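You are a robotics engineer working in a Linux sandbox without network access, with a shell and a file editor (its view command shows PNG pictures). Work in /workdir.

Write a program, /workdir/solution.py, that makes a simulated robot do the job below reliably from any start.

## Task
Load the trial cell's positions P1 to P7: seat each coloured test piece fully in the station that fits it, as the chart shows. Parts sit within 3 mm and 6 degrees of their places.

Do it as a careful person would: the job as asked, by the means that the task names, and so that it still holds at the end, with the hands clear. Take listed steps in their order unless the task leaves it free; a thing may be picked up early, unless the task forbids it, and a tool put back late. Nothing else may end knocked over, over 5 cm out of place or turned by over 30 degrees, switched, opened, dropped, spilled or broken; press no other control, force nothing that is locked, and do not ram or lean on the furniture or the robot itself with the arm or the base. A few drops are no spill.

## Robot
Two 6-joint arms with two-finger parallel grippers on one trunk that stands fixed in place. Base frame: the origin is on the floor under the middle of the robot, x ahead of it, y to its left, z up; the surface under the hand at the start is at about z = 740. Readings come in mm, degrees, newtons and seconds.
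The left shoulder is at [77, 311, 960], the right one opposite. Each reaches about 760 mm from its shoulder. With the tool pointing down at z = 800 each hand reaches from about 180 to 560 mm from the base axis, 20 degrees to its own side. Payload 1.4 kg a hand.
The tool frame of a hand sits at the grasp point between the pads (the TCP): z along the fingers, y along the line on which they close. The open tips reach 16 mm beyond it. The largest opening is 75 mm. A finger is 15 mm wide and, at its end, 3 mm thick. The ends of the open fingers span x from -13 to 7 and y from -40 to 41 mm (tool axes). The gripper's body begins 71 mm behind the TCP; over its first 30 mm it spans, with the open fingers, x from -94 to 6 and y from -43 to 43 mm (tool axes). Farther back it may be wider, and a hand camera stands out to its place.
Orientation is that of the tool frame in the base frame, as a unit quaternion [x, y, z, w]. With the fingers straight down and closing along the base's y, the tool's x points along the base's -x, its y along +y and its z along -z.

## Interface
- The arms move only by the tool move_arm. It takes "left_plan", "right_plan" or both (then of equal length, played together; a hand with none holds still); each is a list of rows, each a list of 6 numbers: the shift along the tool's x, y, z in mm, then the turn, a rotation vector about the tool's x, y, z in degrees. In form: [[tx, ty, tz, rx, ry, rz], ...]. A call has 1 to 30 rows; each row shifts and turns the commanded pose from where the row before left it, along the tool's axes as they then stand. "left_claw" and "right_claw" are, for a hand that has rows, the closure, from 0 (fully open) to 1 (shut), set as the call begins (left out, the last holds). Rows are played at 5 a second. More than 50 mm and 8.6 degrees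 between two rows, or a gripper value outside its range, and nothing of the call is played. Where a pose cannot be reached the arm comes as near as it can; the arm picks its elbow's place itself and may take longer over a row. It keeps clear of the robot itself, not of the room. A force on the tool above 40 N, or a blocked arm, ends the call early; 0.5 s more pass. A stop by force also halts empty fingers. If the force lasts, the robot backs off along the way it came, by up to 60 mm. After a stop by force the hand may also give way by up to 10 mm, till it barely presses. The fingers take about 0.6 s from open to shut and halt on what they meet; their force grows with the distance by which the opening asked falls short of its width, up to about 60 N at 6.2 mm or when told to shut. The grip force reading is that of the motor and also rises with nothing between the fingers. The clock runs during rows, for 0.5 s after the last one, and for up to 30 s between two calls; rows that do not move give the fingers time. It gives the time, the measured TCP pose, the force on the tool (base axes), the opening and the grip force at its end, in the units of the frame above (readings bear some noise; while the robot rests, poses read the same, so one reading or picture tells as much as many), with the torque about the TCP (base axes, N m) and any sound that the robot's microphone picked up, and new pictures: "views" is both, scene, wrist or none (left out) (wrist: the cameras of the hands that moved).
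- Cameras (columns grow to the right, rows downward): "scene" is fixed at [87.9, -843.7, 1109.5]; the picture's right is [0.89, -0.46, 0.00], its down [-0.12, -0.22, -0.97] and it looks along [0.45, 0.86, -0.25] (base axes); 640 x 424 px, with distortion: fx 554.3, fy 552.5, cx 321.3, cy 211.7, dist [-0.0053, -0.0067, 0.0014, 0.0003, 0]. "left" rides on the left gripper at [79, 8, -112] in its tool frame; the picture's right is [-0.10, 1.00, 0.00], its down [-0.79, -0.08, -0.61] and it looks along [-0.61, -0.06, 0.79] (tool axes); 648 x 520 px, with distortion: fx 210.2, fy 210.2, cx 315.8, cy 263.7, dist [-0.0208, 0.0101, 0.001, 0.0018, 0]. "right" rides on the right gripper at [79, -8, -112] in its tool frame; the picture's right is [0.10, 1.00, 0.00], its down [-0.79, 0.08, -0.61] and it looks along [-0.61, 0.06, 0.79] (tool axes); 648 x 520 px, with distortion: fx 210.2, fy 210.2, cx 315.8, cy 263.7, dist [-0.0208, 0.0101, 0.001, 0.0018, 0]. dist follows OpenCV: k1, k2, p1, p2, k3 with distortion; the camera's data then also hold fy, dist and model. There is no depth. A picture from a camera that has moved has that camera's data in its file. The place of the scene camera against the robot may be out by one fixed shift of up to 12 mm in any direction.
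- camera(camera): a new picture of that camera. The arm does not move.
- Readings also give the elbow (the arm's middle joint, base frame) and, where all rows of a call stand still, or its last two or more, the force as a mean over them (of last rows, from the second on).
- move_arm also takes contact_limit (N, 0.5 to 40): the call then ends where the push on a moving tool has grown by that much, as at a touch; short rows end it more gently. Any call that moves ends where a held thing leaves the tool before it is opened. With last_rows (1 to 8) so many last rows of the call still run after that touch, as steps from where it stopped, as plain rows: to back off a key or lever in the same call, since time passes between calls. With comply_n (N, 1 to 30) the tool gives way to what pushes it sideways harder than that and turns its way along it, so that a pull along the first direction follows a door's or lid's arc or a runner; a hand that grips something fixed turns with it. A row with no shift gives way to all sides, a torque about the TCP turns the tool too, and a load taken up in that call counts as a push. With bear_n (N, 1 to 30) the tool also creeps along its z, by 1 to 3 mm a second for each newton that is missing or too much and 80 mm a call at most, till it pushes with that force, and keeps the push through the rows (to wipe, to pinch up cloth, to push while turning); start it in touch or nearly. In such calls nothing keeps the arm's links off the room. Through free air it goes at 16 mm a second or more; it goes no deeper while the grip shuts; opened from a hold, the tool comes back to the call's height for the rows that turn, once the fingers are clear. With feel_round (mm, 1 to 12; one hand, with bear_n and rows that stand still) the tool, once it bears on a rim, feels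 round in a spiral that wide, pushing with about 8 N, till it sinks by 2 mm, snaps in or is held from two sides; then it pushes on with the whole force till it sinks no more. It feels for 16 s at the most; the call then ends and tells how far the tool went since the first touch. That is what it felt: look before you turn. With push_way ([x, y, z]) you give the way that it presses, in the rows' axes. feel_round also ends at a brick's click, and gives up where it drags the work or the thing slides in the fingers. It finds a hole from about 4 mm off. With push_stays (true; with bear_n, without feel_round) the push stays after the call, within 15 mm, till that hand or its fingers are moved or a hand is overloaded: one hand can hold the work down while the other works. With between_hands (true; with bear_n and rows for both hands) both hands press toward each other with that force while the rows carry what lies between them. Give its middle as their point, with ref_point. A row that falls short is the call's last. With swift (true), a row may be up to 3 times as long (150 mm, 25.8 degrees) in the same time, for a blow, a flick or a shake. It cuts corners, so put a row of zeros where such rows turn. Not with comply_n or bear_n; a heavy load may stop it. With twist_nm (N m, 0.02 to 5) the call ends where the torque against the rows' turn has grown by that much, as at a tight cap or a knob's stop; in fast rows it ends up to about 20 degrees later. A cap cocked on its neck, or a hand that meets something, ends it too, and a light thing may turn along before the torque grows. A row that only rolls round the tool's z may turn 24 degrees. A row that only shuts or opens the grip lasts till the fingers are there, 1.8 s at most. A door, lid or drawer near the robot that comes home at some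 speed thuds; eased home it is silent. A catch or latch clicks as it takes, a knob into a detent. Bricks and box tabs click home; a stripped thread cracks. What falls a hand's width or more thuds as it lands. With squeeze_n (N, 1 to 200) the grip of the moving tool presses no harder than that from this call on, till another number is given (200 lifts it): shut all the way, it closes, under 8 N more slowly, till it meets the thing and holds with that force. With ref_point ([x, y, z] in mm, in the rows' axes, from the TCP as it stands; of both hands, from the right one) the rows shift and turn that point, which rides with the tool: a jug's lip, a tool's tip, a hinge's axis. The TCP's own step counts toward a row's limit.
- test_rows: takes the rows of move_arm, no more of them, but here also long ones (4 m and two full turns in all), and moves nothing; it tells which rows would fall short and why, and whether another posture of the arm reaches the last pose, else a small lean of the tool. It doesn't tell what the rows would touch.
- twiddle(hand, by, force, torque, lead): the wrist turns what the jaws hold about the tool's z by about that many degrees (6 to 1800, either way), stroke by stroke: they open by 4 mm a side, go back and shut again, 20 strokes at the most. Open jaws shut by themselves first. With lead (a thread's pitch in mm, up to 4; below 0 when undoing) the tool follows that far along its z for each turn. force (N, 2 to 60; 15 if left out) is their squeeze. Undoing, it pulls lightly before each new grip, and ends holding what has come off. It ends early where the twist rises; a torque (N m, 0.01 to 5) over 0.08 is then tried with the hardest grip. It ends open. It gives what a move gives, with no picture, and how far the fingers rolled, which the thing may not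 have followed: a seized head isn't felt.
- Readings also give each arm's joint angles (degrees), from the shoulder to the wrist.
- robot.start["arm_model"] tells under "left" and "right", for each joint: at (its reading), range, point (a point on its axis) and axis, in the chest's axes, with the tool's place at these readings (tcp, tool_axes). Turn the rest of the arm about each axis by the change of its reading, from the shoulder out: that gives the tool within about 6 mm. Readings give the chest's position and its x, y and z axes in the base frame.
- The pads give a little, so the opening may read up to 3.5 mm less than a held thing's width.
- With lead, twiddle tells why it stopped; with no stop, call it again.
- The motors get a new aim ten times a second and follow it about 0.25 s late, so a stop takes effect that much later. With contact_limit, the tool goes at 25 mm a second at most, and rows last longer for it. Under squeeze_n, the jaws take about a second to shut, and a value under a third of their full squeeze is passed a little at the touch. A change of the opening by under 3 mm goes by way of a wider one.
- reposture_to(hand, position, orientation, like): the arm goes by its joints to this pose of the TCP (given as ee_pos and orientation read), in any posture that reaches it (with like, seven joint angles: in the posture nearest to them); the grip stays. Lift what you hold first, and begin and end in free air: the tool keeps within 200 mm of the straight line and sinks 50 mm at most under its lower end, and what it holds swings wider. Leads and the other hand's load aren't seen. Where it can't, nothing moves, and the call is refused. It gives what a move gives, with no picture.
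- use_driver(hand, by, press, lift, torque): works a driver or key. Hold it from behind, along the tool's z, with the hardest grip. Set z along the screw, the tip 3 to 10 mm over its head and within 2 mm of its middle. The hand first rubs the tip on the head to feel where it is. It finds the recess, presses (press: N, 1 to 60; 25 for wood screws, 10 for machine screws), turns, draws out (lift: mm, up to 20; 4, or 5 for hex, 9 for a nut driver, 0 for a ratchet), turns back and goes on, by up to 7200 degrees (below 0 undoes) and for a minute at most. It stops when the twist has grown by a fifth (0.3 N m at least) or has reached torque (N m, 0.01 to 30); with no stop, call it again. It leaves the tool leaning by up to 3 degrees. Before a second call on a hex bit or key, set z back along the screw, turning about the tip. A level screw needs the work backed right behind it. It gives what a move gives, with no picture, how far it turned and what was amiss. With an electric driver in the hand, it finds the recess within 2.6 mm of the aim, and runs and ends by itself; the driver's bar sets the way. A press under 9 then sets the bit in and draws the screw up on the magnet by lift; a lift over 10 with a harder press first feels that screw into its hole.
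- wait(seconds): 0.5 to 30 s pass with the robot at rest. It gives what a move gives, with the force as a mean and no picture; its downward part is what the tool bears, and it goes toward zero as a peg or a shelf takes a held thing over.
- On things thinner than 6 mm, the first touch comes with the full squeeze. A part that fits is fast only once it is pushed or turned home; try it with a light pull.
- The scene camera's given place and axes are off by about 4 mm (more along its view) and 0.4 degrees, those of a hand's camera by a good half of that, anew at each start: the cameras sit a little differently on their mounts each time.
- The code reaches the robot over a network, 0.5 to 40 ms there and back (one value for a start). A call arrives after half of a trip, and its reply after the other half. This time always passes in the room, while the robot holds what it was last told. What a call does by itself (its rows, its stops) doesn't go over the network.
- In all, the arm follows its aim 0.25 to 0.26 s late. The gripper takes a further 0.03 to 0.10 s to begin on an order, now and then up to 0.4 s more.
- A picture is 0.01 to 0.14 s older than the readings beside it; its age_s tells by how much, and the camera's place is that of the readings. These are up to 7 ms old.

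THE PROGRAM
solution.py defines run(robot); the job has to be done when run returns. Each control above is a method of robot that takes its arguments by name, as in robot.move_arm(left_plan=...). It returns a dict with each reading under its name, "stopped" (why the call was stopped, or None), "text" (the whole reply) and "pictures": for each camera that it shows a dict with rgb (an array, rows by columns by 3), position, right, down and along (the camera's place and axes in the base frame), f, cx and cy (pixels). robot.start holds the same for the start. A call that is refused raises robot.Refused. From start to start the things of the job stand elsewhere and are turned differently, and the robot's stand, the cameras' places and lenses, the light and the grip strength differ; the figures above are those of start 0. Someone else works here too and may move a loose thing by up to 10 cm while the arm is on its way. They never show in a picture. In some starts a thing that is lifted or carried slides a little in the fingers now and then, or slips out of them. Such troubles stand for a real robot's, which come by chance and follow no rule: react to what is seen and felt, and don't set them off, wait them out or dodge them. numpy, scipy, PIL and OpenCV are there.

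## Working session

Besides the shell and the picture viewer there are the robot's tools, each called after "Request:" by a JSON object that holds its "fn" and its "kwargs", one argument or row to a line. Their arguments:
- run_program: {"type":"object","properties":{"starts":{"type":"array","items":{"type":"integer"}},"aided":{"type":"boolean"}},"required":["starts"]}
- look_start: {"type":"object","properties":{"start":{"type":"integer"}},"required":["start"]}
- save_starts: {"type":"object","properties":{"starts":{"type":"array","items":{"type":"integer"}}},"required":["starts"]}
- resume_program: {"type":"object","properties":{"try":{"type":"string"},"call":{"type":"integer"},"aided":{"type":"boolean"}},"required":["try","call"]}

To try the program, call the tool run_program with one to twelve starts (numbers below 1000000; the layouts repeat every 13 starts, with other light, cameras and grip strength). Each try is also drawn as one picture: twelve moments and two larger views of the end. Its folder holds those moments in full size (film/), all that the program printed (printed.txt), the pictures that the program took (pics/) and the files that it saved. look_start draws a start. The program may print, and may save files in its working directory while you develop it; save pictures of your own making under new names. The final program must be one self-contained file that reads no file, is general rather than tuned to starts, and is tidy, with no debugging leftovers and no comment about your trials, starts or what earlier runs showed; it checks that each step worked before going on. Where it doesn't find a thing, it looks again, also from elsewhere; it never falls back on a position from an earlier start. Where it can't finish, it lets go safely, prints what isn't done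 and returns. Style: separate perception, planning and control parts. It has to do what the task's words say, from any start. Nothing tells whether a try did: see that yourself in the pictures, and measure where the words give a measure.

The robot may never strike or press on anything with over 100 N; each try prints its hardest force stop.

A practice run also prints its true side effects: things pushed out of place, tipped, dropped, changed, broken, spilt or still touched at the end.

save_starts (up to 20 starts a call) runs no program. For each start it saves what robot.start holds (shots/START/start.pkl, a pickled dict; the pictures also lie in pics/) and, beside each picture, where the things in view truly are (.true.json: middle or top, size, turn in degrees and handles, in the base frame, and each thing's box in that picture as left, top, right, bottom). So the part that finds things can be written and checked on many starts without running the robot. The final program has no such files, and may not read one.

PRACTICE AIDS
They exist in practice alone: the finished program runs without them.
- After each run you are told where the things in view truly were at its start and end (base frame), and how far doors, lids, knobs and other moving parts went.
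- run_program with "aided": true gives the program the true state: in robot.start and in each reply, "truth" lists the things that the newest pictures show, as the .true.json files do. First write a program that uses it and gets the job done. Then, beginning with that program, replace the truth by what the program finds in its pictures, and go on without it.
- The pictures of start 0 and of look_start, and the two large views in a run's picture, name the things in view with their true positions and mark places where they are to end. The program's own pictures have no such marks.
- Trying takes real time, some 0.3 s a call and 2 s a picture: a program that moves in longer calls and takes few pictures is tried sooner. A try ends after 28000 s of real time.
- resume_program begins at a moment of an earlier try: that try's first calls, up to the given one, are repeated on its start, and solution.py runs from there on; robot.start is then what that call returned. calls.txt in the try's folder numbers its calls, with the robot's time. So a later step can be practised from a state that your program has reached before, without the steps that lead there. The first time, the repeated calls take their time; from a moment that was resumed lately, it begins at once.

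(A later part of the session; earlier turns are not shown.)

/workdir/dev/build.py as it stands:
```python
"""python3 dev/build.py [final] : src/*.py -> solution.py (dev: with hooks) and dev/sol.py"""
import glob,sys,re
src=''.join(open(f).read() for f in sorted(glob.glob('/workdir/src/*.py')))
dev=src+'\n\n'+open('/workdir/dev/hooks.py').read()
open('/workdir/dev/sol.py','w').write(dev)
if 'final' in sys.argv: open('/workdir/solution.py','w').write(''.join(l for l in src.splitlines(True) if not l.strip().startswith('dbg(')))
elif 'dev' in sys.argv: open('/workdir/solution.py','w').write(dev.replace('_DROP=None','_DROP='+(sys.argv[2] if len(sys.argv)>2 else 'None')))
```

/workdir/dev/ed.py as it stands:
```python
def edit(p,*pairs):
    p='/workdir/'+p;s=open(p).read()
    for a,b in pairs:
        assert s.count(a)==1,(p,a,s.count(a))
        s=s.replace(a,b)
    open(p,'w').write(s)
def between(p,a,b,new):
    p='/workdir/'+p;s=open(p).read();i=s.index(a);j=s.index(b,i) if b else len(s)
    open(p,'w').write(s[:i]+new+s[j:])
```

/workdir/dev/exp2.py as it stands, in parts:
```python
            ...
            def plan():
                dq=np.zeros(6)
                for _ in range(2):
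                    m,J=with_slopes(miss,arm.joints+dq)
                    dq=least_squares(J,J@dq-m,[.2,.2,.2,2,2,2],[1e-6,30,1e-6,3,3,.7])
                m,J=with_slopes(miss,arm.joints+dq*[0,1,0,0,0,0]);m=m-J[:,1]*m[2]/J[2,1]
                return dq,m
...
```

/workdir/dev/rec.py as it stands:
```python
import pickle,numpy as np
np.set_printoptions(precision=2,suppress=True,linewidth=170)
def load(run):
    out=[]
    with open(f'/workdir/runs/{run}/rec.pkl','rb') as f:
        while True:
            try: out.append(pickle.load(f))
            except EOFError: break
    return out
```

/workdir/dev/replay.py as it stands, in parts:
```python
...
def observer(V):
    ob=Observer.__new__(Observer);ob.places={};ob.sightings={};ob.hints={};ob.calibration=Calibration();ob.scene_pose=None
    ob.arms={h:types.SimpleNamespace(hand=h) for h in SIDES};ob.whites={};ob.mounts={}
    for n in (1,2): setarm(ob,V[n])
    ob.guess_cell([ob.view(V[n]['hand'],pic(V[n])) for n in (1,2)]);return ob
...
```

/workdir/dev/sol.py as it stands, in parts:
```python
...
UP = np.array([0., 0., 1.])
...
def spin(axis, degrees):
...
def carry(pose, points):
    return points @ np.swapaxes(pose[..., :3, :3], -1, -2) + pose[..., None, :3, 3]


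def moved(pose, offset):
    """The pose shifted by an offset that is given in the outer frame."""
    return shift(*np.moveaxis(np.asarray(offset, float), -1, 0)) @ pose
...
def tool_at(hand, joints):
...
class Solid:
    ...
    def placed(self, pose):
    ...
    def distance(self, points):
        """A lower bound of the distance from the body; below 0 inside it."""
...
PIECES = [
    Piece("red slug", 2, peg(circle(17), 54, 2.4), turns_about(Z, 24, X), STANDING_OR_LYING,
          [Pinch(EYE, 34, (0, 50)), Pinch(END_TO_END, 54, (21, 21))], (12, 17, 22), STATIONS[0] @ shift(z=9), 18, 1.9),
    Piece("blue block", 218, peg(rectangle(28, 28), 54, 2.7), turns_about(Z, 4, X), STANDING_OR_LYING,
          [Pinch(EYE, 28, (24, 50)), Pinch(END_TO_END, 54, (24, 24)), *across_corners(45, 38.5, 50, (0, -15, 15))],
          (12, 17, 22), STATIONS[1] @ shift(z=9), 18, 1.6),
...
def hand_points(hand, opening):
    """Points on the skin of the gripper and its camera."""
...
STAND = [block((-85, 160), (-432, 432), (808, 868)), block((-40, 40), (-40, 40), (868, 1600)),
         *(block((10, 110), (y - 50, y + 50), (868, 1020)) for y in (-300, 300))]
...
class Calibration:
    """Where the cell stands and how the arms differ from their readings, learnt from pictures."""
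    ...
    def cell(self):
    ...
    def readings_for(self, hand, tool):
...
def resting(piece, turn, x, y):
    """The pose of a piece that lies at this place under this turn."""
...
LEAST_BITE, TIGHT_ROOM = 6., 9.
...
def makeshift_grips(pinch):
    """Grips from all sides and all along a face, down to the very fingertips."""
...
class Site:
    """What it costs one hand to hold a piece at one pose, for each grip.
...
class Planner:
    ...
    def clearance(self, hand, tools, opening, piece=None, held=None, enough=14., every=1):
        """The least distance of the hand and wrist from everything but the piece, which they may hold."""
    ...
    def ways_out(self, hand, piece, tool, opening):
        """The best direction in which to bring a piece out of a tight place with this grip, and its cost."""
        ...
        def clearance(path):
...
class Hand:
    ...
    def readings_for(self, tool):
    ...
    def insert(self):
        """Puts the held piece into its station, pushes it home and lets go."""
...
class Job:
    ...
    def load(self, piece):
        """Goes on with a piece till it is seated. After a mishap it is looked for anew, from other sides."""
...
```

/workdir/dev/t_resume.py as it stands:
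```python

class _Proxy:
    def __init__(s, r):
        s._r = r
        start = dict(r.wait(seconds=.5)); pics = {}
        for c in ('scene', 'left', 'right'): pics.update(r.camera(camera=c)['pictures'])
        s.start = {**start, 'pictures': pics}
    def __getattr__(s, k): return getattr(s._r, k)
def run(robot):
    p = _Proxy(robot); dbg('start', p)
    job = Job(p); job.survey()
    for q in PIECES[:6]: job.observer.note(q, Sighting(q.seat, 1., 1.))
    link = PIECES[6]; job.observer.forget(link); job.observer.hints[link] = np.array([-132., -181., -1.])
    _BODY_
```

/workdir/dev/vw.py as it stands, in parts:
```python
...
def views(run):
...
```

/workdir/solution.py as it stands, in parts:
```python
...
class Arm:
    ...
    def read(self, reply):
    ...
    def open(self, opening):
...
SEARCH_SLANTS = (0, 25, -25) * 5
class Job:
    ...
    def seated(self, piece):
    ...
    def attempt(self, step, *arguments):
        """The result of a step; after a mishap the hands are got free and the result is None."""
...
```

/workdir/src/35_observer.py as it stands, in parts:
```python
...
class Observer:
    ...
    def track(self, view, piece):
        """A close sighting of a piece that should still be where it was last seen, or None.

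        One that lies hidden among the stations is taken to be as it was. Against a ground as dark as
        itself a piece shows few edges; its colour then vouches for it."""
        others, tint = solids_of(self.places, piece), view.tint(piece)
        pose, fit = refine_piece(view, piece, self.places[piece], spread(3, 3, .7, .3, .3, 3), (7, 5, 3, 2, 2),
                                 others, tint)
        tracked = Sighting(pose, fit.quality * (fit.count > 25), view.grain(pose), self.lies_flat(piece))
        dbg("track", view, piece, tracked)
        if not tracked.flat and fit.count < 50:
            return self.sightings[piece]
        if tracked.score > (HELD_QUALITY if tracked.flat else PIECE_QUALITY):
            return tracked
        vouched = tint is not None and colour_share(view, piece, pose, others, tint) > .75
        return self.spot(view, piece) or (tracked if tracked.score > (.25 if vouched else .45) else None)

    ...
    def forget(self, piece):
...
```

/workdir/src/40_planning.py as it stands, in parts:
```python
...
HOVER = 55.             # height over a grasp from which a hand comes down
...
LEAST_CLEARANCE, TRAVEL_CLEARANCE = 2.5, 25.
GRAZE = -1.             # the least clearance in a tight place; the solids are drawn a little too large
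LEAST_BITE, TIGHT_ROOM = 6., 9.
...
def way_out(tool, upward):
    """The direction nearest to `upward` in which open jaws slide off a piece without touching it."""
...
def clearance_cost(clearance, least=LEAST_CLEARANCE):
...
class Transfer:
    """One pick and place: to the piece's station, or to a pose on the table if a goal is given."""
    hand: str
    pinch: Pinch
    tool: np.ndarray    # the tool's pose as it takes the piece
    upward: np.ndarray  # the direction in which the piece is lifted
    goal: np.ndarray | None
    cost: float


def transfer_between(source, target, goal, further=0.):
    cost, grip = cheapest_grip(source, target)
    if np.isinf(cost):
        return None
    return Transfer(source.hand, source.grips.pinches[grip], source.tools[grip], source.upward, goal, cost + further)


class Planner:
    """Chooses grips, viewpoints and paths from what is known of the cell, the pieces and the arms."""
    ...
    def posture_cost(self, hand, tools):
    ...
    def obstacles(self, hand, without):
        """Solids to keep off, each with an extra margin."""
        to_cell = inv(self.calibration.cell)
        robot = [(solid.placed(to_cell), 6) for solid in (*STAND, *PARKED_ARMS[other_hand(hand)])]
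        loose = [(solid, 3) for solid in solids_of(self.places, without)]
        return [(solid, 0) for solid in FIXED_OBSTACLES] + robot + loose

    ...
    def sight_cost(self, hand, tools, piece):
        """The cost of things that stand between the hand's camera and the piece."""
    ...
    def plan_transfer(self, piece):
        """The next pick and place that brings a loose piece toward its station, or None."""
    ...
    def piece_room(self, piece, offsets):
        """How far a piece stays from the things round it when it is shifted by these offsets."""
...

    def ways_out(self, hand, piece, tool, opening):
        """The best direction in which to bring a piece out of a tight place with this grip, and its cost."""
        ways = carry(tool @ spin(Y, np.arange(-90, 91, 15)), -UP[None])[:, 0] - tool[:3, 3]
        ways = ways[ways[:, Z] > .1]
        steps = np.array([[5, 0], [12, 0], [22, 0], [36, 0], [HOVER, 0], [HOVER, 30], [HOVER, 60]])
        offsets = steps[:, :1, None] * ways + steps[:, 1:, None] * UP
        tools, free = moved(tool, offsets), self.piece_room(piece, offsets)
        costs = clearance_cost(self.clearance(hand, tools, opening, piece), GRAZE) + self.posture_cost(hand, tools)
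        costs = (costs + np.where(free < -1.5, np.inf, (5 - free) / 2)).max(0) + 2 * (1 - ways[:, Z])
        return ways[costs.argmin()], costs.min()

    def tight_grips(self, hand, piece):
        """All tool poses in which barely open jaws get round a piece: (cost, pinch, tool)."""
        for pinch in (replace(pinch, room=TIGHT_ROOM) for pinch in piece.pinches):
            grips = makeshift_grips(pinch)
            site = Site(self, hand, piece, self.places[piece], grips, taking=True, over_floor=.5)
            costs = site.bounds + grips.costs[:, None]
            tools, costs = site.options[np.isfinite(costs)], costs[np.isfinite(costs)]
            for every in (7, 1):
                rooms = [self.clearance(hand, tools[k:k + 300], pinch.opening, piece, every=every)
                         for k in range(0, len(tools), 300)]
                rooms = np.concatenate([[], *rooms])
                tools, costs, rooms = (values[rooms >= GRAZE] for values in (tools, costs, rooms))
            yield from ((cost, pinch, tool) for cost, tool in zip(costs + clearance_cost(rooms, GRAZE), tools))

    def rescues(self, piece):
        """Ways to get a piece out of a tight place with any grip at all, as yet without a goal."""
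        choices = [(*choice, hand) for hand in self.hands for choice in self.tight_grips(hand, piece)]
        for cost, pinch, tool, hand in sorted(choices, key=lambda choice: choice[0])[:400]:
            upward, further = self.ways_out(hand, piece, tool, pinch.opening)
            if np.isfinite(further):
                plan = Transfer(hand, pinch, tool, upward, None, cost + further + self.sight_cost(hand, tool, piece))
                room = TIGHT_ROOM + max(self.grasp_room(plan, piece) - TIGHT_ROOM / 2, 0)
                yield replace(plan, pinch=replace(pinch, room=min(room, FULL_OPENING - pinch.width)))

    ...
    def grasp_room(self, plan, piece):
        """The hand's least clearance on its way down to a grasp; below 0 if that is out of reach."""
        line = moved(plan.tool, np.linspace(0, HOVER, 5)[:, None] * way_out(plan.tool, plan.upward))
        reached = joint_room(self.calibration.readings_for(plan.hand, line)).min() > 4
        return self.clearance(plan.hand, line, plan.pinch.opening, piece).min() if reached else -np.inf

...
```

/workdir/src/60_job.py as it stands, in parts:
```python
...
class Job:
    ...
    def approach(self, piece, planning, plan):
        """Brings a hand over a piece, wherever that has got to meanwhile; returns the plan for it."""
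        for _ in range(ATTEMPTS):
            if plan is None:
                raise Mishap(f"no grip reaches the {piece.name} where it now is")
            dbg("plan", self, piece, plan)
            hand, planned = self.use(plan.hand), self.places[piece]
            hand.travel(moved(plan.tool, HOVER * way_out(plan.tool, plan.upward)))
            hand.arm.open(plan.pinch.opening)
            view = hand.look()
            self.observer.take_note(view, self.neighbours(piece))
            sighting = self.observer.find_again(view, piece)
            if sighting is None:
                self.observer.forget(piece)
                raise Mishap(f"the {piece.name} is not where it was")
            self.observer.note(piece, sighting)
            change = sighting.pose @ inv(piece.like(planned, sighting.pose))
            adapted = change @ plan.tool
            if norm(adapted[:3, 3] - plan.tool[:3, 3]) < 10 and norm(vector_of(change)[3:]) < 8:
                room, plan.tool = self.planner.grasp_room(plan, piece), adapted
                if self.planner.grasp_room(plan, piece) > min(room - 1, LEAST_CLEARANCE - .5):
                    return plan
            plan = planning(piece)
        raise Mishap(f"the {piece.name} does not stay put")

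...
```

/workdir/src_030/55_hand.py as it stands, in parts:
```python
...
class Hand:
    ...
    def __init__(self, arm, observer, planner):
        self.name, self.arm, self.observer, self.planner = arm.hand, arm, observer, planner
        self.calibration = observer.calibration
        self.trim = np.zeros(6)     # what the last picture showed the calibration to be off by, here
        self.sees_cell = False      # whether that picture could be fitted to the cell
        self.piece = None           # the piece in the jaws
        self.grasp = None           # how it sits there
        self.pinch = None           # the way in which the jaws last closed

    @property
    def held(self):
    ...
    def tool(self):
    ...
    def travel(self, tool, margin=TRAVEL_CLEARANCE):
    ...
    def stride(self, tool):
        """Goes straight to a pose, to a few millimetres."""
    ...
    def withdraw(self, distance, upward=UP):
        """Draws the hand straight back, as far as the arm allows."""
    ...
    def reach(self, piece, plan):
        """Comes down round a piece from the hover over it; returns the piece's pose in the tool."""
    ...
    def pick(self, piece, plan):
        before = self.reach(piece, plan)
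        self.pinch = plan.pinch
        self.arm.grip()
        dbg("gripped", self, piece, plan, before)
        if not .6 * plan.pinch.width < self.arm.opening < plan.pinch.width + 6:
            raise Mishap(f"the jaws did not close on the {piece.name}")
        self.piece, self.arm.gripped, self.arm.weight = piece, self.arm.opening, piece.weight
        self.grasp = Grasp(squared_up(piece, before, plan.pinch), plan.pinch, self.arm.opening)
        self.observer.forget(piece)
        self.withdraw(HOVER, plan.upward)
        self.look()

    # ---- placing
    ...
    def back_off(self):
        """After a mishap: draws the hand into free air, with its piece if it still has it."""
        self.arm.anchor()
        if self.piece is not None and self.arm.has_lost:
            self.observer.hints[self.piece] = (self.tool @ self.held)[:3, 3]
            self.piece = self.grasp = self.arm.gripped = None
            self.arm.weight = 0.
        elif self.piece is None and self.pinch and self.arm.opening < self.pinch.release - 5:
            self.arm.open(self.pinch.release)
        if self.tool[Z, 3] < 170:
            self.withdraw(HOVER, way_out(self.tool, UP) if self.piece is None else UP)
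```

View /workdir/runs/032_start95/film.png

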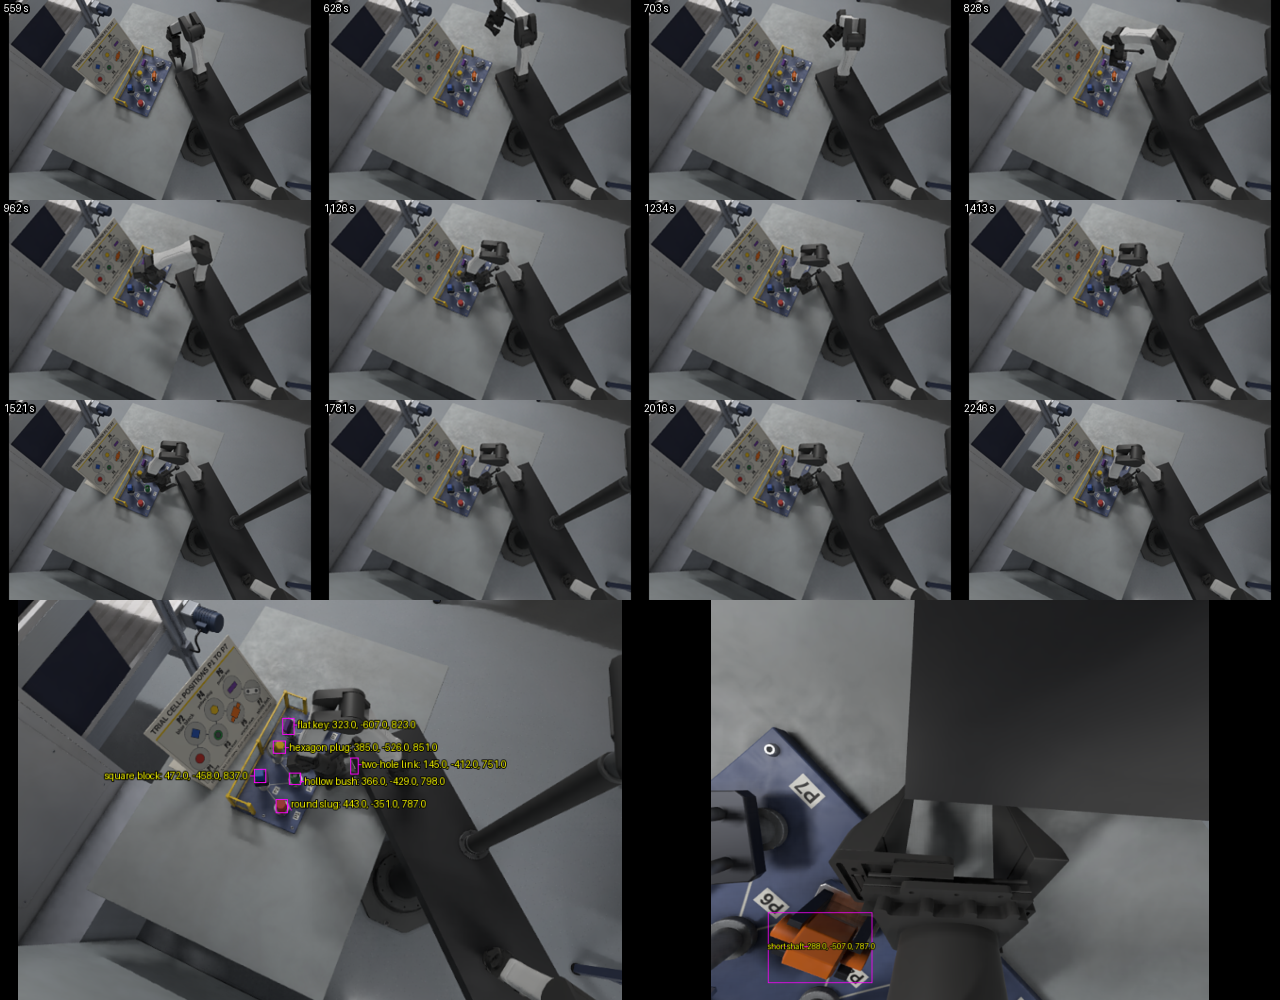

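```bash
cd /workdir && cat > dev/a46.py <<'EOF'
import sys; sys.path.insert(0,'/workdir/dev')
from vw import *
R=load(sys.argv[1]);op=75
def gaps(hand,q,op):
    T=tool_at(hand,q);sk=hand_points(hand,op);d=STAND[0].distance(carry(T,sk))
    P=carry(T,sk);e=np.maximum(np.maximum(STAND[0].low-P,P-STAND[0].high),0);d=np.where(d>0,norm(e,axis=1),d)
    fin=sk[:,2]>-59;cam=sk[:,0]>7;body=~fin&~cam
    return np.array([d[fin].min(),d[body].min(),d[cam].min()])
for r in R:
    if r[1]=='sent': op=r[8]
    if r[1]=='follow':
        t,_,hand,path,ways,q,cmd,w,g=r
        ga,gq=gaps(hand,path[-1],op),gaps(hand,q,op)
        if min(ga.min(),gq.min())<45: print('%.0f'%t,'aim',ga.round(),'cmd',gaps(hand,cmd,op).round(),'got',gq.round(),'miss',np.abs(q-path[-1]).max().round(1),q.round())
EOF
OPENBLAS_NUM_THREADS=1 python3 dev/a46.py 032_start95 | head -70
```

```text
863 aim [ 6. 47. 76.] cmd [ 7. 46. 72.] got [10. 50. 77.] miss 0.5 [-23.  26. 126.  55. 106. -18.]
873 aim [20. 55. 69.] cmd [22. 55. 65.] got [22. 58. 70.] miss 0.6 [-18.  29. 125.  53. 107. -20.]
881 aim [33. 62. 60.] cmd [34. 62. 57.] got [34. 64. 62.] miss 0.5 [-18.  32. 124.  51. 107. -20.]
884 aim [15. 33. 38.] cmd [16. 33. 37.] got [18. 36. 37.] miss 0.4 [-20.  32. 131.  44. 108. -22.]
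898 aim [-1. 42. 91.] cmd [ 5. 49. 96.] got [-0. 43. 91.] miss 0.3 [-19.  21. 130.  56. 107. -21.]
1008 aim [ 7. 44. 73.] cmd [ 7. 44. 70.] got [10. 46. 73.] miss 0.7 [-27.  27. 125.  56. 102. -22.]
1010 aim [ 3. 26. 46.] cmd [ 3. 25. 43.] got [10. 45. 67.] miss 7.1 [-27.  27. 126.  54. 102. -23.]
1012 aim [ 3. 25. 44.] cmd [ 5. 24. 41.] got [13. 46. 64.] miss 6.5 [-26.  27. 127.  53. 102. -23.]
1019 aim [ 3. 25. 44.] cmd [ 5. 24. 41.] got [11. 40. 54.] miss 4.5 [-26.  30. 128.  50. 103. -24.]
1023 aim [ 3. 25. 44.] cmd [ 5. 27. 44.] got [10. 33. 47.] miss 1.3 [-24.  29. 131.  46. 105. -26.]
1033 aim [ -3.  48. 102.] cmd [  1.  55. 107.] got [10. 35. 53.] miss 12.1 [-24.  26. 131.  47. 105. -26.]
1056 aim [ 9. 49. 75.] cmd [10. 48. 71.] got [12. 51. 74.] miss 0.6 [-23.  26. 126.  55. 106. -17.]
1058 aim [ 5. 27. 46.] cmd [ 6. 26. 44.] got [13. 47. 66.] miss 6.9 [-22.  27. 128.  52. 107. -19.]
1060 aim [ 5. 26. 45.] cmd [ 6. 24. 42.] got [13. 45. 63.] miss 6.2 [-22.  27. 129.  51. 107. -19.]
1067 aim [ 5. 26. 45.] cmd [ 7. 27. 44.] got [10. 33. 47.] miss 1.6 [-22.  29. 132.  46. 108. -22.]
1076 aim [ 8. 19. 29.] cmd [ 7. 18. 26.] got [12. 26. 34.] miss 1.8 [-21.  30. 134.  40. 109. -24.]
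1090 aim [-10.  31.  87.] cmd [-4. 37. 90.] got [ 7. 25. 41.] miss 11.0 [-21.  29. 134.  42. 109. -24.]
1092 aim [77. 81. 90.] cmd [80. 83. 92.] got [ 7. 31. 53.] miss 108.6 [-21.  26. 133.  45. 109. -24.]
1116 aim [ 7. 44. 74.] cmd [ 7. 43. 70.] got [ 9. 45. 73.] miss 0.4 [-28.  27. 125.  56. 103. -21.]
1119 aim [ 2. 26. 46.] cmd [ 3. 24. 43.] got [ 9. 45. 69.] miss 7.7 [-27.  27. 126.  54. 103. -22.]
1121 aim [ 2. 25. 44.] cmd [ 4. 23. 41.] got [11. 45. 67.] miss 7.3 [-27.  27. 126.  53. 103. -22.]
1127 aim [ 2. 25. 44.] cmd [ 4. 24. 43.] got [10. 38. 52.] miss 4.1 [-26.  30. 128.  50. 103. -24.]
1135 aim [ 2. 25. 44.] cmd [ 4. 25. 43.] got [10. 36. 53.] miss 3.7 [-25.  26. 131.  47. 105. -26.]
1147 aim [ 2. 25. 44.] cmd [ 5. 25. 39.] got [11. 35. 50.] miss 3.4 [-25.  26. 132.  46. 105. -26.]
1160 aim [ -2.  49. 102.] cmd [  3.  55. 106.] got [ 8. 33. 51.] miss 11.8 [-24.  27. 131.  47. 105. -26.]
1206 aim [ 9. 49. 75.] cmd [10. 48. 71.] got [12. 51. 76.] miss 0.8 [-23.  26. 126.  55. 106. -17.]
1208 aim [ 5. 27. 46.] cmd [ 6. 25. 44.] got [11. 47. 69.] miss 7.5 [-22.  26. 128.  52. 106. -18.]
1210 aim [ 5. 26. 45.] cmd [ 6. 24. 42.] got [13. 43. 60.] miss 5.1 [-22.  27. 130.  49. 107. -20.]
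1217 aim [ 5. 26. 45.] cmd [ 8. 28. 44.] got [ 9. 31. 46.] miss 1.4 [-22.  29. 132.  45. 108. -22.]
1226 aim [ 8. 20. 29.] cmd [ 7. 18. 27.] got [11. 28. 39.] miss 2.8 [-22.  29. 133.  42. 108. -24.]
1228 aim [ 8. 19. 28.] cmd [ 7. 17. 25.] got [10. 28. 39.] miss 3.3 [-22.  29. 133.  42. 108. -24.]
1260 aim [-9. 30. 84.] cmd [-4. 37. 88.] got [10. 27. 37.] miss 11.0 [-22.  31. 133.  42. 109. -23.]
1262 aim [ 87.  93. 113.] cmd [ 89.  95. 114.] got [ 8. 30. 48.] miss 95.2 [-22.  28. 133.  45. 109. -23.]
1264 aim [ 87.  93. 113.] cmd [ 89.  95. 114.] got [ 8. 33. 56.] miss 92.1 [-22.  24. 134.  45. 108. -20.]
1266 aim [ 87.  93. 113.] cmd [ 85.  91. 111.] got [ 0. 38. 88.] miss 92.2 [-23.  16. 133.  52. 108. -20.]
1270 aim [  7.  81. 141.] cmd [ 13.  88. 147.] got [ 12.  87. 146.] miss 1.0 [-21.   7. 126.  67. 106. -18.]
1309 aim [19. 56. 68.] cmd [21. 55. 64.] got [22. 59. 70.] miss 0.6 [-20.  29. 125.  53. 107. -18.]
1318 aim [19. 54. 68.] cmd [21. 53. 64.] got [22. 56. 68.] miss 0.5 [-18.  28. 126.  52. 107. -20.]
1321 aim [10. 31. 43.] cmd [10. 29. 40.] got [14. 35. 45.] miss 0.7 [-20.  29. 132.  45. 108. -22.]
1326 aim [-1. 47. 99.] cmd [  5.  53. 103.] got [-1. 46. 99.] miss 0.3 [-19.  19. 129.  58. 107. -21.]
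1350 aim [ 7. 47. 75.] cmd [ 7. 46. 71.] got [11. 50. 76.] miss 0.4 [-26.  27. 125.  56. 103. -22.]
1352 aim [ 3. 26. 44.] cmd [ 4. 25. 42.] got [10. 47. 70.] miss 7.5 [-25.  27. 126.  54. 103. -23.]
1354 aim [ 3. 25. 43.] cmd [ 5. 24. 40.] got [12. 47. 66.] miss 6.8 [-25.  27. 127.  53. 104. -23.]
1364 aim [ 3. 25. 43.] cmd [ 5. 25. 39.] got [11. 36. 47.] miss 2.4 [-24.  30. 130.  47. 104. -24.]
1374 aim [ 5. 19. 29.] cmd [ 6. 17. 26.] got [12. 34. 42.] miss 4.1 [-25.  30. 131.  46. 105. -26.]
1376 aim [ 5. 18. 27.] cmd [ 5. 16. 24.] got [12. 33. 41.] miss 4.1 [-25.  30. 131.  45. 105. -26.]
1391 aim [ 5. 18. 27.] cmd [ 6. 17. 22.] got [13. 30. 37.] miss 2.8 [-25.  30. 132.  43. 106. -26.]
1398 aim [ 5. 18. 27.] cmd [ 6. 17. 22.] got [11. 27. 33.] miss 1.4 [-25.  31. 132.  42. 106. -26.]
1419 aim [-10.  34.  87.] cmd [-4. 40. 92.] got [ 9. 28. 39.] miss 11.0 [-25.  30. 132.  44. 106. -26.]
1421 aim [ 91.  99. 169.] cmd [ 89.  97. 168.] got [ 8. 33. 51.] miss 72.5 [-25.  27. 131.  46. 106. -26.]
1466 aim [ 7. 46. 75.] cmd [ 7. 45. 71.] got [ 9. 48. 75.] miss 0.6 [-26.  26. 126.  55. 103. -23.]
1468 aim [ 4. 26. 44.] cmd [ 5. 25. 41.] got [ 9. 46. 71.] miss 7.9 [-25.  27. 126.  54. 104. -23.]
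1470 aim [ 4. 25. 42.] cmd [ 5. 24. 39.] got [11. 46. 67.] miss 7.3 [-25.  27. 127.  53. 104. -23.]
1478 aim [ 4. 25. 42.] cmd [ 5. 24. 39.] got [12. 39. 51.] miss 3.5 [-25.  29. 129.  49. 104. -25.]
1498 aim [ 5. 19. 28.] cmd [ 5. 17. 25.] got [10. 35. 46.] miss 6.9 [-25.  32. 129.  48. 105. -25.]
1499 aim [ 6. 18. 26.] cmd [ 5. 16. 23.] got [10. 35. 45.] miss 7.1 [-25.  32. 129.  48. 105. -26.]
1514 aim [-8. 31. 80.] cmd [-8. 36. 85.] got [11. 26. 28.] miss 11.2 [-27.  35. 130.  45. 105. -27.]
1516 aim [76. 80. 90.] cmd [78. 82. 92.] got [10. 32. 40.] miss 112.5 [-27.  33. 129.  47. 105. -27.]
1518 aim [76. 80. 90.] cmd [78. 82. 92.] got [10. 34. 43.] miss 112.4 [-27.  32. 128.  48. 105. -27.]
1519 aim [76. 80. 90.] cmd [78. 82. 92.] got [10. 34. 44.] miss 112.4 [-27.  32. 128.  48. 105. -27.]
1521 aim [-5. 46. 98.] cmd [ -1.  52. 104.] got [ 9. 38. 52.] miss 10.3 [-27.  30. 128.  50. 105. -26.]
1558 aim [18. 54. 67.] cmd [20. 53. 63.] got [22. 57. 67.] miss 0.6 [-20.  29. 126.  53. 107. -19.]
1567 aim [32. 61. 60.] cmd [34. 61. 56.] got [36. 64. 60.] miss 0.6 [-17.  32. 124.  50. 107. -20.]
1576 aim [18. 54. 67.] cmd [20. 54. 63.] got [21. 56. 66.] miss 0.6 [-20.  28. 126.  52. 106. -19.]
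1580 aim [ 9. 31. 44.] cmd [ 9. 29. 41.] got [14. 38. 47.] miss 1.1 [-23.  29. 131.  46. 107. -21.]
1591 aim [  0.  49. 101.] cmd [  6.  56. 106.] got [ -0.  49. 101.] miss 0.2 [-21.  19. 128.  59. 107. -20.]
1614 aim [18. 54. 67.] cmd [20. 53. 63.] got [21. 56. 68.] miss 0.5 [-20.  28. 126.  53. 107. -19.]
1623 aim [32. 61. 60.] cmd [34. 61. 56.] got [35. 63. 59.] miss 0.5 [-18.  31. 125.  50. 107. -20.]
1632 aim [18. 54. 67.] cmd [20. 53. 63.] got [22. 57. 67.] miss 0.7 [-20.  29. 126.  53. 106. -19.]
1641 aim [ 6. 45. 73.] cmd [ 7. 45. 69.] got [ 9. 48. 75.] miss 0.6 [-23.  27. 126.  55. 104. -24.]
```

```bash
cd /workdir && cat > /tmp/e4.py <<'EOF'
import sys; sys.path.insert(0,'/workdir/dev')
from ed import *
edit('src/40_planning.py',("[(solid.placed(to_cell), 6) for","[(solid.placed(to_cell), OFF_ROBOT) for"),
("GRAZE = -1. ","OFF_ROBOT = 13.         # the robot keeps a hand about this far from its own stand\nGRAZE = -1. "))
EOF
python3 /tmp/e4.py; python3 dev/build.py none; cat > dev/a47.py <<'EOF'
import sys,time; sys.path.insert(0,'/workdir/dev')
from vw import *
V=views('030_start95');d=V[78]
cal=Calibration();cal.values=d['vals'];places=dict(d['places']);pl=Planner(cal,places);link=PIECES[6]
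def show(plan):
    if plan is None: return None
    T=cal.cell@plan.tool
    return plan.hand,'w%d'%plan.pinch.width,'c%.1f'%plan.cost,T[:3,3].round(),T[:3,2],'up',plan.upward,plan.goal is None
for m in (6,13):
  sol.OFF_ROBOT=m
  for bx,by in ((104,-496),(148,-409),(148,-430),(120,-430),(104,-450),(60,-440),(170,-420),(180,-440)):
    c=carry(inv(cal.cell),np.array([[bx,by,751.]]))[0]
    places[link]=resting(link,spin(Z,125.7),*c[:2])
    t=time.time();plan=pl.plan_transfer(link);print(m,bx,by,show(plan),'%.0fs'%(time.time()-t))
EOF
OPENBLAS_NUM_THREADS=1 python3 dev/a47.py
```

```text
6 104 -496 ('right', 'w24', 'c3.9', array([ 105., -494.,  767.]), array([ 0. ,  0.3, -0.9]), 'up', array([0., 0., 1.]), True) 1s
6 148 -409 ('right', 'w64', 'c39.0', array([ 156., -410.,  774.]), array([-0.5, -0. , -0.9]), 'up', array([0.3, 0.4, 0.9]), False) 5s
6 148 -430 ('right', 'w24', 'c13.0', array([ 146., -444.,  768.]), array([ 0. ,  0.3, -0.9]), 'up', array([ 0.4, -0.6,  0.6]), False) 2s
6 120 -430 ('right', 'w24', 'c9.6', array([ 117., -455.,  768.]), array([ 0.1,  0.5, -0.9]), 'up', array([ 0.4, -0.6,  0.7]), False) 2s
6 104 -450 ('right', 'w24', 'c5.7', array([ 102., -467.,  769.]), array([ 0.1,  0.5, -0.9]), 'up', array([ 0.3, -0.4,  0.9]), False) 2s
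6 60 -440 ('right', 'w24', 'c7.0', array([  58., -457.,  770.]), array([ 0.1,  0.5, -0.9]), 'up', array([ 0.4, -0.6,  0.7]), False) 2s
6 170 -420 ('right', 'w24', 'c15.5', array([ 167., -442.,  767.]), array([ 0. ,  0.3, -0.9]), 'up', array([ 0.4, -0.6,  0.6]), False) 3s
6 180 -440 ('right', 'w64', 'c25.0', array([ 178., -440.,  770.]), array([ 0. ,  0.2, -1. ]), 'up', array([0., 0., 1.]), True) 4s
13 104 -496 ('right', 'w24', 'c3.9', array([ 104., -496.,  768.]), array([ 0.1,  0.5, -0.9]), 'up', array([0., 0., 1.]), True) 1s
13 148 -409 ('right', 'w64', 'c78.3', array([ 161., -411.,  771.]), array([-0.5, -0. , -0.9]), 'up', array([0.3, 0.4, 0.9]), False) 1s
13 148 -430 ('right', 'w24', 'c16.8', array([ 145., -454.,  772.]), array([ 0. ,  0.3, -0.9]), 'up', array([ 0.4, -0.6,  0.6]), False) 2s
13 120 -430 ('right', 'w24', 'c11.9', array([ 117., -457.,  771.]), array([ 0.1,  0.5, -0.9]), 'up', array([ 0.4, -0.6,  0.7]), False) 2s
13 104 -450 ('right', 'w24', 'c6.6', array([ 102., -467.,  769.]), array([ 0.1,  0.5, -0.9]), 'up', array([ 0.3, -0.4,  0.9]), False) 2s
13 60 -440 ('right', 'w24', 'c9.2', array([  57., -463.,  772.]), array([ 0.1,  0.6, -0.8]), 'up', array([ 0.4, -0.5,  0.8]), False) 2s
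13 170 -420 ('right', 'w64', 'c47.2', array([ 174., -420.,  775.]), array([-0.4, -0.2, -0.9]), 'up', array([0.2, 0.4, 0.9]), False) 2s
13 180 -440 ('right', 'w24', 'c13.2', array([ 178., -456.,  772.]), array([ 0. ,  0.3, -0.9]), 'up', array([ 0.2, -0.3,  0.9]), False) 12s
```

```bash
cd /workdir && cat > dev/a48.py <<'EOF'
import sys,time; sys.path.insert(0,'/workdir/dev')
from vw import *
V=views('030_start95');d=V[78]
cal=Calibration();cal.values=d['vals'];places=dict(d['places']);pl=Planner(cal,places);link=PIECES[6]
places[link]=P=resting(link,spin(Z,125.7),-165,-88);print((cal.cell@P)[:3,3])
pinch=replace(link.pinches[0],room=TIGHT_ROOM)
grips=makeshift_grips(pinch);site=Site(pl,'right',link,P,grips,True,.5)
costs=site.bounds+grips.costs[:,None];ok=np.isfinite(costs);tools=site.options[ok];costs=costs[ok]
rooms=pl.clearance('right',tools,pinch.opening,link)
for k in np.argsort(-rooms)[:15]:
    T=cal.cell@tools[k];print(rooms[k].round(1),costs[k].round(1),T[:3,3].round(),T[:3,2],cal.readings_for('right',tools[k]).round(), pl.ways_out('right',link,tools[k],pinch.opening))
EOF
OPENBLAS_NUM_THREADS=1 python3 dev/a48.py
```

```text
[ 145.7 -406.6  753.1]
-0.1 25.3 [ 142. -439.  772.] [ 0.3  0.6 -0.8] [-85.  43. 123.  50.  72.   8.] (array([-0.4,  0.6,  0.6]), np.float64(inf))
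-1.8 19.3 [ 142. -439.  772.] [ 0.2  0.6 -0.8] [-81.  43. 121.  52.  76.  10.] (array([-0.4,  0.6,  0.6]), np.float64(inf))
-2.3 29.4 [ 142. -437.  769.] [ 0.3  0.6 -0.8] [-84.  43. 123.  49.  72.   8.] (array([-0.4,  0.6,  0.6]), np.float64(inf))
-2.8 4.0 [ 143. -432.  774.] [ 0.1  0.6 -0.8] [-77.  43. 121.  53.  79.  13.] (array([-0.4,  0.6,  0.6]), np.float64(inf))
-3.1 16.7 [ 142. -434.  776.] [ 0.2  0.6 -0.8] [-81.  42. 123.  52.  76.  11.] (array([-0.4,  0.6,  0.6]), np.float64(inf))
-3.2 9.6 [ 142. -434.  771.] [-0.   0.5 -0.9] [-72.  36. 126.  47.  85.  19.] (array([-0.5,  0.7,  0.5]), np.float64(inf))
-3.2 13.0 [ 142. -432.  768.] [-0.2  0.5 -0.8] [-69.  39. 124.  49.  89.  22.] (array([-0.5,  0.7,  0.5]), np.float64(inf))
-3.3 12.4 [ 142. -434.  776.] [ 0.1  0.6 -0.8] [-77.  43. 121.  54.  79.  13.] (array([-0.4,  0.6,  0.6]), np.float64(inf))
-3.3 7.6 [ 143. -429.  771.] [ 0.2  0.6 -0.8] [-81.  43. 124.  50.  75.  11.] (array([-0.4,  0.6,  0.6]), np.float64(inf))
-3.7 22.0 [ 142. -435.  774.] [-0.2  0.5 -0.8] [-69.  38. 123.  51.  89.  21.] (array([-0.5,  0.7,  0.5]), np.float64(inf))
-3.8 21.8 [ 142. -434.  776.] [ 0.3  0.6 -0.8] [-84.  42. 124.  50.  72.   8.] (array([-0.4,  0.6,  0.6]), np.float64(inf))
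-3.8 13.9 [ 142. -435.  774.] [ 0.1  0.5 -0.9] [-76.  34. 128.  45.  82.  16.] (array([-0.5,  0.7,  0.5]), np.float64(inf))
-3.8 3.8 [ 142. -432.  768.] [ 0.1  0.5 -0.9] [-76.  35. 129.  43.  82.  16.] (array([-0.5,  0.7,  0.5]), np.float64(inf))
-3.9 9.5 [ 143. -429.  763.] [-0.   0.5 -0.9] [-72.  37. 127.  45.  85.  19.] (array([-0.5,  0.7,  0.5]), np.float64(inf))
-4.0 16.7 [ 142. -434.  776.] [-0.   0.6 -0.8] [-74.  44. 118.  56.  83.  15.] (array([-0.4,  0.6,  0.6]), np.float64(inf))
```

```bash
cd /workdir && cat > /tmp/e5.py <<'EOF'
import sys; sys.path.insert(0,'/workdir/dev')
from ed import *
edit('src/40_planning.py',("OFF_ROBOT = 13. ","OFF_ROBOT = 11. "))
edit('src/55_hand.py',
("""        self.pinch = None           # the way in which the jaws last closed
""","""        self.pinch = None           # the way in which the jaws last closed
        self.hover = None           # the pose from which the hand is reaching for a piece
"""),
("""        before = self.reach(piece, plan)
        self.pinch = plan.pinch
""","""        self.hover = self.tool
        before = self.reach(piece, plan)
        self.pinch = plan.pinch
"""),
("""        self.observer.forget(piece)
        self.withdraw(HOVER, plan.upward)
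""","""        self.observer.forget(piece)
        self.hover = None
        self.withdraw(HOVER, plan.upward)
"""),
("""        if self.tool[Z, 3] < 170:
""","""        hover, self.hover = self.hover, None
        if hover is not None:
            self.stride(hover)
        elif self.tool[Z, 3] < 170:
"""))
edit('src/35_observer.py',
("One that lies hidden among the stations is taken to be as it was. Against a ground as dark as\n        itself a piece shows few edges; its colour then vouches for it.",
 "One that other things hide is taken to be as it was. Against a ground as dark as itself\n        a piece shows few edges; its colour then vouches for it."),
("        if not tracked.flat and fit.count < 50:","        if fit.count < 50 and piece in self.sightings:"))
EOF
python3 /tmp/e5.py; grep -n "observer.places\[.*\] *=\|places\[.*\] = " src/*.py; python3 dev/build.py none; sed -i 's/for m in (6,13)/for m in (11,)/' dev/a47.py; OPENBLAS_NUM_THREADS=1 python3 dev/a47.py
```

```text
src/35_observer.py:166:        self.places[piece], self.sightings[piece] = sighting.pose, sighting
src/40_planning.py:334:            self.places[other] = place
src/55_hand.py:224:        self.observer.places[self.piece] = self.tool @ self.held
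11 104 -496 ('right', 'w24', 'c3.9', array([ 105., -494.,  767.]), array([ 0. ,  0.3, -0.9]), 'up', array([0., 0., 1.]), True) 1s
11 148 -409 ('right', 'w64', 'c61.0', array([ 159., -411.,  772.]), array([-0.5, -0. , -0.9]), 'up', array([0.3, 0.4, 0.9]), False) 2s
11 148 -430 ('right', 'w24', 'c16.8', array([ 145., -454.,  772.]), array([ 0. ,  0.3, -0.9]), 'up', array([ 0.4, -0.6,  0.6]), False) 2s
11 120 -430 ('right', 'w24', 'c11.3', array([ 117., -455.,  768.]), array([ 0.1,  0.5, -0.9]), 'up', array([ 0.4, -0.6,  0.7]), False) 2s
11 104 -450 ('right', 'w24', 'c5.9', array([ 102., -467.,  769.]), array([ 0.1,  0.5, -0.9]), 'up', array([ 0.3, -0.4,  0.9]), False) 3s
11 60 -440 ('right', 'w24', 'c8.4', array([  57., -465.,  769.]), array([ 0.1,  0.5, -0.9]), 'up', array([ 0.4, -0.6,  0.7]), False) 2s
11 170 -420 ('right', 'w24', 'c30.5', array([ 167., -442.,  767.]), array([-0.1,  0.4, -0.9]), 'up', array([ 0.4, -0.4,  0.8]), False) 4s
11 180 -440 ('right', 'w24', 'c12.7', array([ 178., -456.,  772.]), array([ 0. ,  0.3, -0.9]), 'up', array([ 0.2, -0.3,  0.9]), False) 11s
```

```bash
cd /workdir && cat > /tmp/e6.py <<'EOF'
import sys; sys.path.insert(0,'/workdir/dev')
from ed import *
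between('src/40_planning.py','    def ways_out(self','    def tight_grips','''    def way_free(self, hand, piece, tool, opening):
        """How best to bring a piece out of a tight place with this grip: (direction, distance, cost)."""
        ways = carry(tool @ spin(Y, np.arange(-90, 91, 15)), -UP[None])[:, 0] - tool[:3, 3]
        ways = ways[ways[:, Z] > .1]
        for rise in (HOVER, 1.6 * HOVER):
            steps = np.array([*((part * rise, 0) for part in (.08, .22, .4, .65, 1)), (rise, 30), (rise, 60)])
            offsets = steps[:, :1, None] * ways + steps[:, 1:, None] * UP
            tools, free = moved(tool, offsets), self.piece_room(piece, offsets)
            costs = clearance_cost(self.clearance(hand, tools, opening, piece), GRAZE) + self.posture_cost(hand, tools)
            costs = (costs + np.where(free < -1.5, np.inf, (5 - free) / 2)).max(0) + 2 * (1 - ways[:, Z])
            if np.isfinite(costs).any():
                break
        return ways[costs.argmin()], rise, costs.min()

''')
edit('src/40_planning.py',
("""            upward, further = self.ways_out(hand, piece, tool, pinch.opening)
            if np.isfinite(further):
                plan = Transfer(hand, pinch, tool, upward, None, cost + further + self.sight_cost(hand, tool, piece))
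""","""            upward, rise, further = self.way_free(hand, piece, tool, pinch.opening)
            if np.isfinite(further):
                cost += further + self.sight_cost(hand, tool, piece)
                plan = Transfer(hand, pinch, tool, upward, None, cost, rise)
"""),
("""    cost: float


def transfer_between""","""    cost: float
    rise: float = HOVER

    @property
    def hover(self):
        \"\"\"The pose from which the hand comes for the piece.\"\"\"
        return moved(self.tool, self.rise * way_out(self.tool, self.upward))


def transfer_between"""),
("line = moved(plan.tool, np.linspace(0, HOVER, 5)[:, None] * way_out(plan.tool, plan.upward))","line = np.linspace(plan.tool, plan.hover, 5)"))
edit('src/55_hand.py',("        self.hover = self.tool\n","        self.hover = plan.hover\n"),("self.withdraw(HOVER, plan.upward)","self.withdraw(plan.rise, plan.upward)"))
edit('src/60_job.py',("hand.travel(moved(plan.tool, HOVER * way_out(plan.tool, plan.upward)))","hand.travel(plan.hover)"))
EOF
python3 /tmp/e6.py; python3 dev/build.py none; OPENBLAS_NUM_THREADS=1 python3 dev/a47.py; sed -i 's/ways_out/way_free/' dev/a48.py; OPENBLAS_NUM_THREADS=1 python3 dev/a48.py
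```

```text
11 104 -496 ('right', 'w24', 'c3.9', array([ 105., -494.,  767.]), array([ 0. ,  0.3, -0.9]), 'up', array([0., 0., 1.]), True) 1s
11 148 -409 ('right', 'w24', 'c45.7', array([ 145., -434.,  774.]), array([ 0.3,  0.6, -0.8]), 'up', array([ 0.4, -0.9,  0.3]), False) 3s
11 148 -430 ('right', 'w24', 'c17.2', array([ 145., -454.,  772.]), array([ 0. ,  0.3, -0.9]), 'up', array([ 0.4, -0.6,  0.6]), False) 2s
11 120 -430 ('right', 'w24', 'c11.2', array([ 117., -457.,  771.]), array([ 0.1,  0.5, -0.9]), 'up', array([ 0.4, -0.6,  0.7]), False) 2s
11 104 -450 ('right', 'w24', 'c6.1', array([ 102., -467.,  769.]), array([ 0.1,  0.5, -0.9]), 'up', array([ 0.3, -0.4,  0.9]), False) 2s
11 60 -440 ('right', 'w24', 'c8.6', array([  57., -465.,  769.]), array([ 0.1,  0.5, -0.9]), 'up', array([ 0.4, -0.6,  0.7]), False) 2s
11 170 -420 ('right', 'w24', 'c31.8', array([ 167., -444.,  771.]), array([ 0. ,  0.3, -0.9]), 'up', array([ 0.4, -0.6,  0.6]), False) 4s
11 180 -440 ('right', 'w24', 'c12.9', array([ 178., -456.,  772.]), array([ 0. ,  0.3, -0.9]), 'up', array([ 0.2, -0.3,  0.9]), False) 10s
[ 145.7 -406.6  753.1]
-0.1 25.3 [ 142. -439.  772.] [ 0.3  0.6 -0.8] [-85.  43. 123.  50.  72.   8.] (array([ 0.3, -0.8,  0.6]), 88.0, np.float64(4.338890292055364))
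-1.1 16.7 [ 142. -434.  776.] [ 0.2  0.6 -0.8] [-81.  42. 123.  52.  76.  11.] (array([ 0.5, -0.8,  0.3]), 88.0, np.float64(15.410144008981902))
-1.2 9.6 [ 142. -434.  771.] [-0.   0.5 -0.9] [-72.  36. 126.  47.  85.  19.] (array([ 0.5, -0.5,  0.7]), 88.0, np.float64(20.477466442121987))
-1.2 13.0 [ 142. -432.  768.] [-0.2  0.5 -0.8] [-69.  39. 124.  49.  89.  22.] (array([-0.5,  0.7,  0.5]), 88.0, np.float64(inf))
-1.3 12.4 [ 142. -434.  776.] [ 0.1  0.6 -0.8] [-77.  43. 121.  54.  79.  13.] (array([ 0.5, -0.8,  0.3]), 88.0, np.float64(10.329131570965934))
-1.7 22.0 [ 142. -435.  774.] [-0.2  0.5 -0.8] [-69.  38. 123.  51.  89.  21.] (array([-0.5,  0.7,  0.5]), 88.0, np.float64(inf))
-1.8 19.3 [ 142. -439.  772.] [ 0.2  0.6 -0.8] [-81.  43. 121.  52.  76.  10.] (array([ 0.4, -0.7,  0.6]), 88.0, np.float64(19.495639475564186))
-1.8 21.8 [ 142. -434.  776.] [ 0.3  0.6 -0.8] [-84.  42. 124.  50.  72.   8.] (array([ 0.4, -0.9,  0.3]), 88.0, np.float64(14.099623141742416))
-1.8 13.9 [ 142. -435.  774.] [ 0.1  0.5 -0.9] [-76.  34. 128.  45.  82.  16.] (array([ 0.6, -0.8,  0.3]), 88.0, np.float64(13.598847896126937))
-1.8 3.8 [ 142. -432.  768.] [ 0.1  0.5 -0.9] [-76.  35. 129.  43.  82.  16.] (array([ 0.6, -0.8,  0.3]), 88.0, np.float64(13.782511283565029))
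-1.9 9.5 [ 143. -429.  763.] [-0.   0.5 -0.9] [-72.  37. 127.  45.  85.  19.] (array([ 0.5, -0.5,  0.7]), 88.0, np.float64(25.550079564213107))
-2.1 14.2 [ 143. -432.  774.] [ 0.3  0.6 -0.8] [-84.  42. 125.  49.  72.   8.] (array([ 0.4, -0.9,  0.3]), 88.0, np.float64(20.445797122437614))
-2.3 29.4 [ 142. -437.  769.] [ 0.3  0.6 -0.8] [-84.  43. 123.  49.  72.   8.] (array([ 0.3, -0.8,  0.6]), 88.0, np.float64(11.329930640095085))
-2.4 9.6 [ 142. -434.  771.] [ 0.2  0.5 -0.9] [-79.  34. 131.  42.  78.  13.] (array([ 0.5, -0.8,  0.3]), 88.0, np.float64(15.951693367230673))
-2.4 8.7 [ 143. -432.  774.] [ 0.2  0.6 -0.8] [-81.  42. 123.  51.  75.  11.] (array([ 0.5, -0.8,  0.3]), 88.0, np.float64(16.4270924065546))
```

```bash
cd /workdir && python3 dev/build.py dev && python3 - <<'EOF'
t=open('/workdir/dev/t_resume.py').read().replace('_BODY_','''global SEARCH_SLANTS; SEARCH_SLANTS=(0,25,-25)*2
    job.load(link)
    for h in job.hands.values(): job.attempt(h.park)
    print(job.seated(link))''')
open('/workdir/solution.py','a').write(t)
EOF
```

```text
(no output)
```

Request:
{"fn": "resume_program", "kwargs": {
  "try": "030_start95",
  "call": 315
}}

```text
start 95: the program ran to its end; ended at 895 s after 164 calls; force stops 0; side effects: none; picture: runs/033_start95/film.png
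truly, at the start (base frame, mm): round slug middle [341.0, -171.0, 767.0], turned 58.0 degrees; square block middle [101.0, -693.0, 767.0], turned -85.0 degrees; hollow bush middle [230.0, -740.0, 762.0], turned -95.0 degrees; hexagon plug middle [655.0, -257.0, 768.0], turned 131.0 degrees; short shaft middle [606.0, -72.0, 755.0], turned -110.0 degrees; flat key middle [558.0, -146.0, 764.0], turned -81.0 degrees; two-hole link middle [104.0, -496.0, 751.0], turned 83.0 degrees
truly, at the end (base frame, mm): round slug middle [443.0, -351.0, 787.0], turned 21.0 degrees; square block middle [472.0, -458.0, 837.0], turned -15.0 degrees; hollow bush middle [366.0, -429.0, 798.0], turned -40.0 degrees; hexagon plug middle [385.0, -526.0, 851.0], turned 103.0 degrees; short shaft middle [288.0, -507.0, 787.0], turned 65.0 degrees; flat key middle [323.0, -607.0, 823.0], turned -135.0 degrees; two-hole link middle [210.0, -585.0, 791.0], turned -175.0 degrees; position chart middle [541.0, -716.0, 873.0], turned -142.0 degrees
the right arm was stopped: stopped in row 9 (right hand): the held thing left the tool; the commanded pose is now the measured one
True
```

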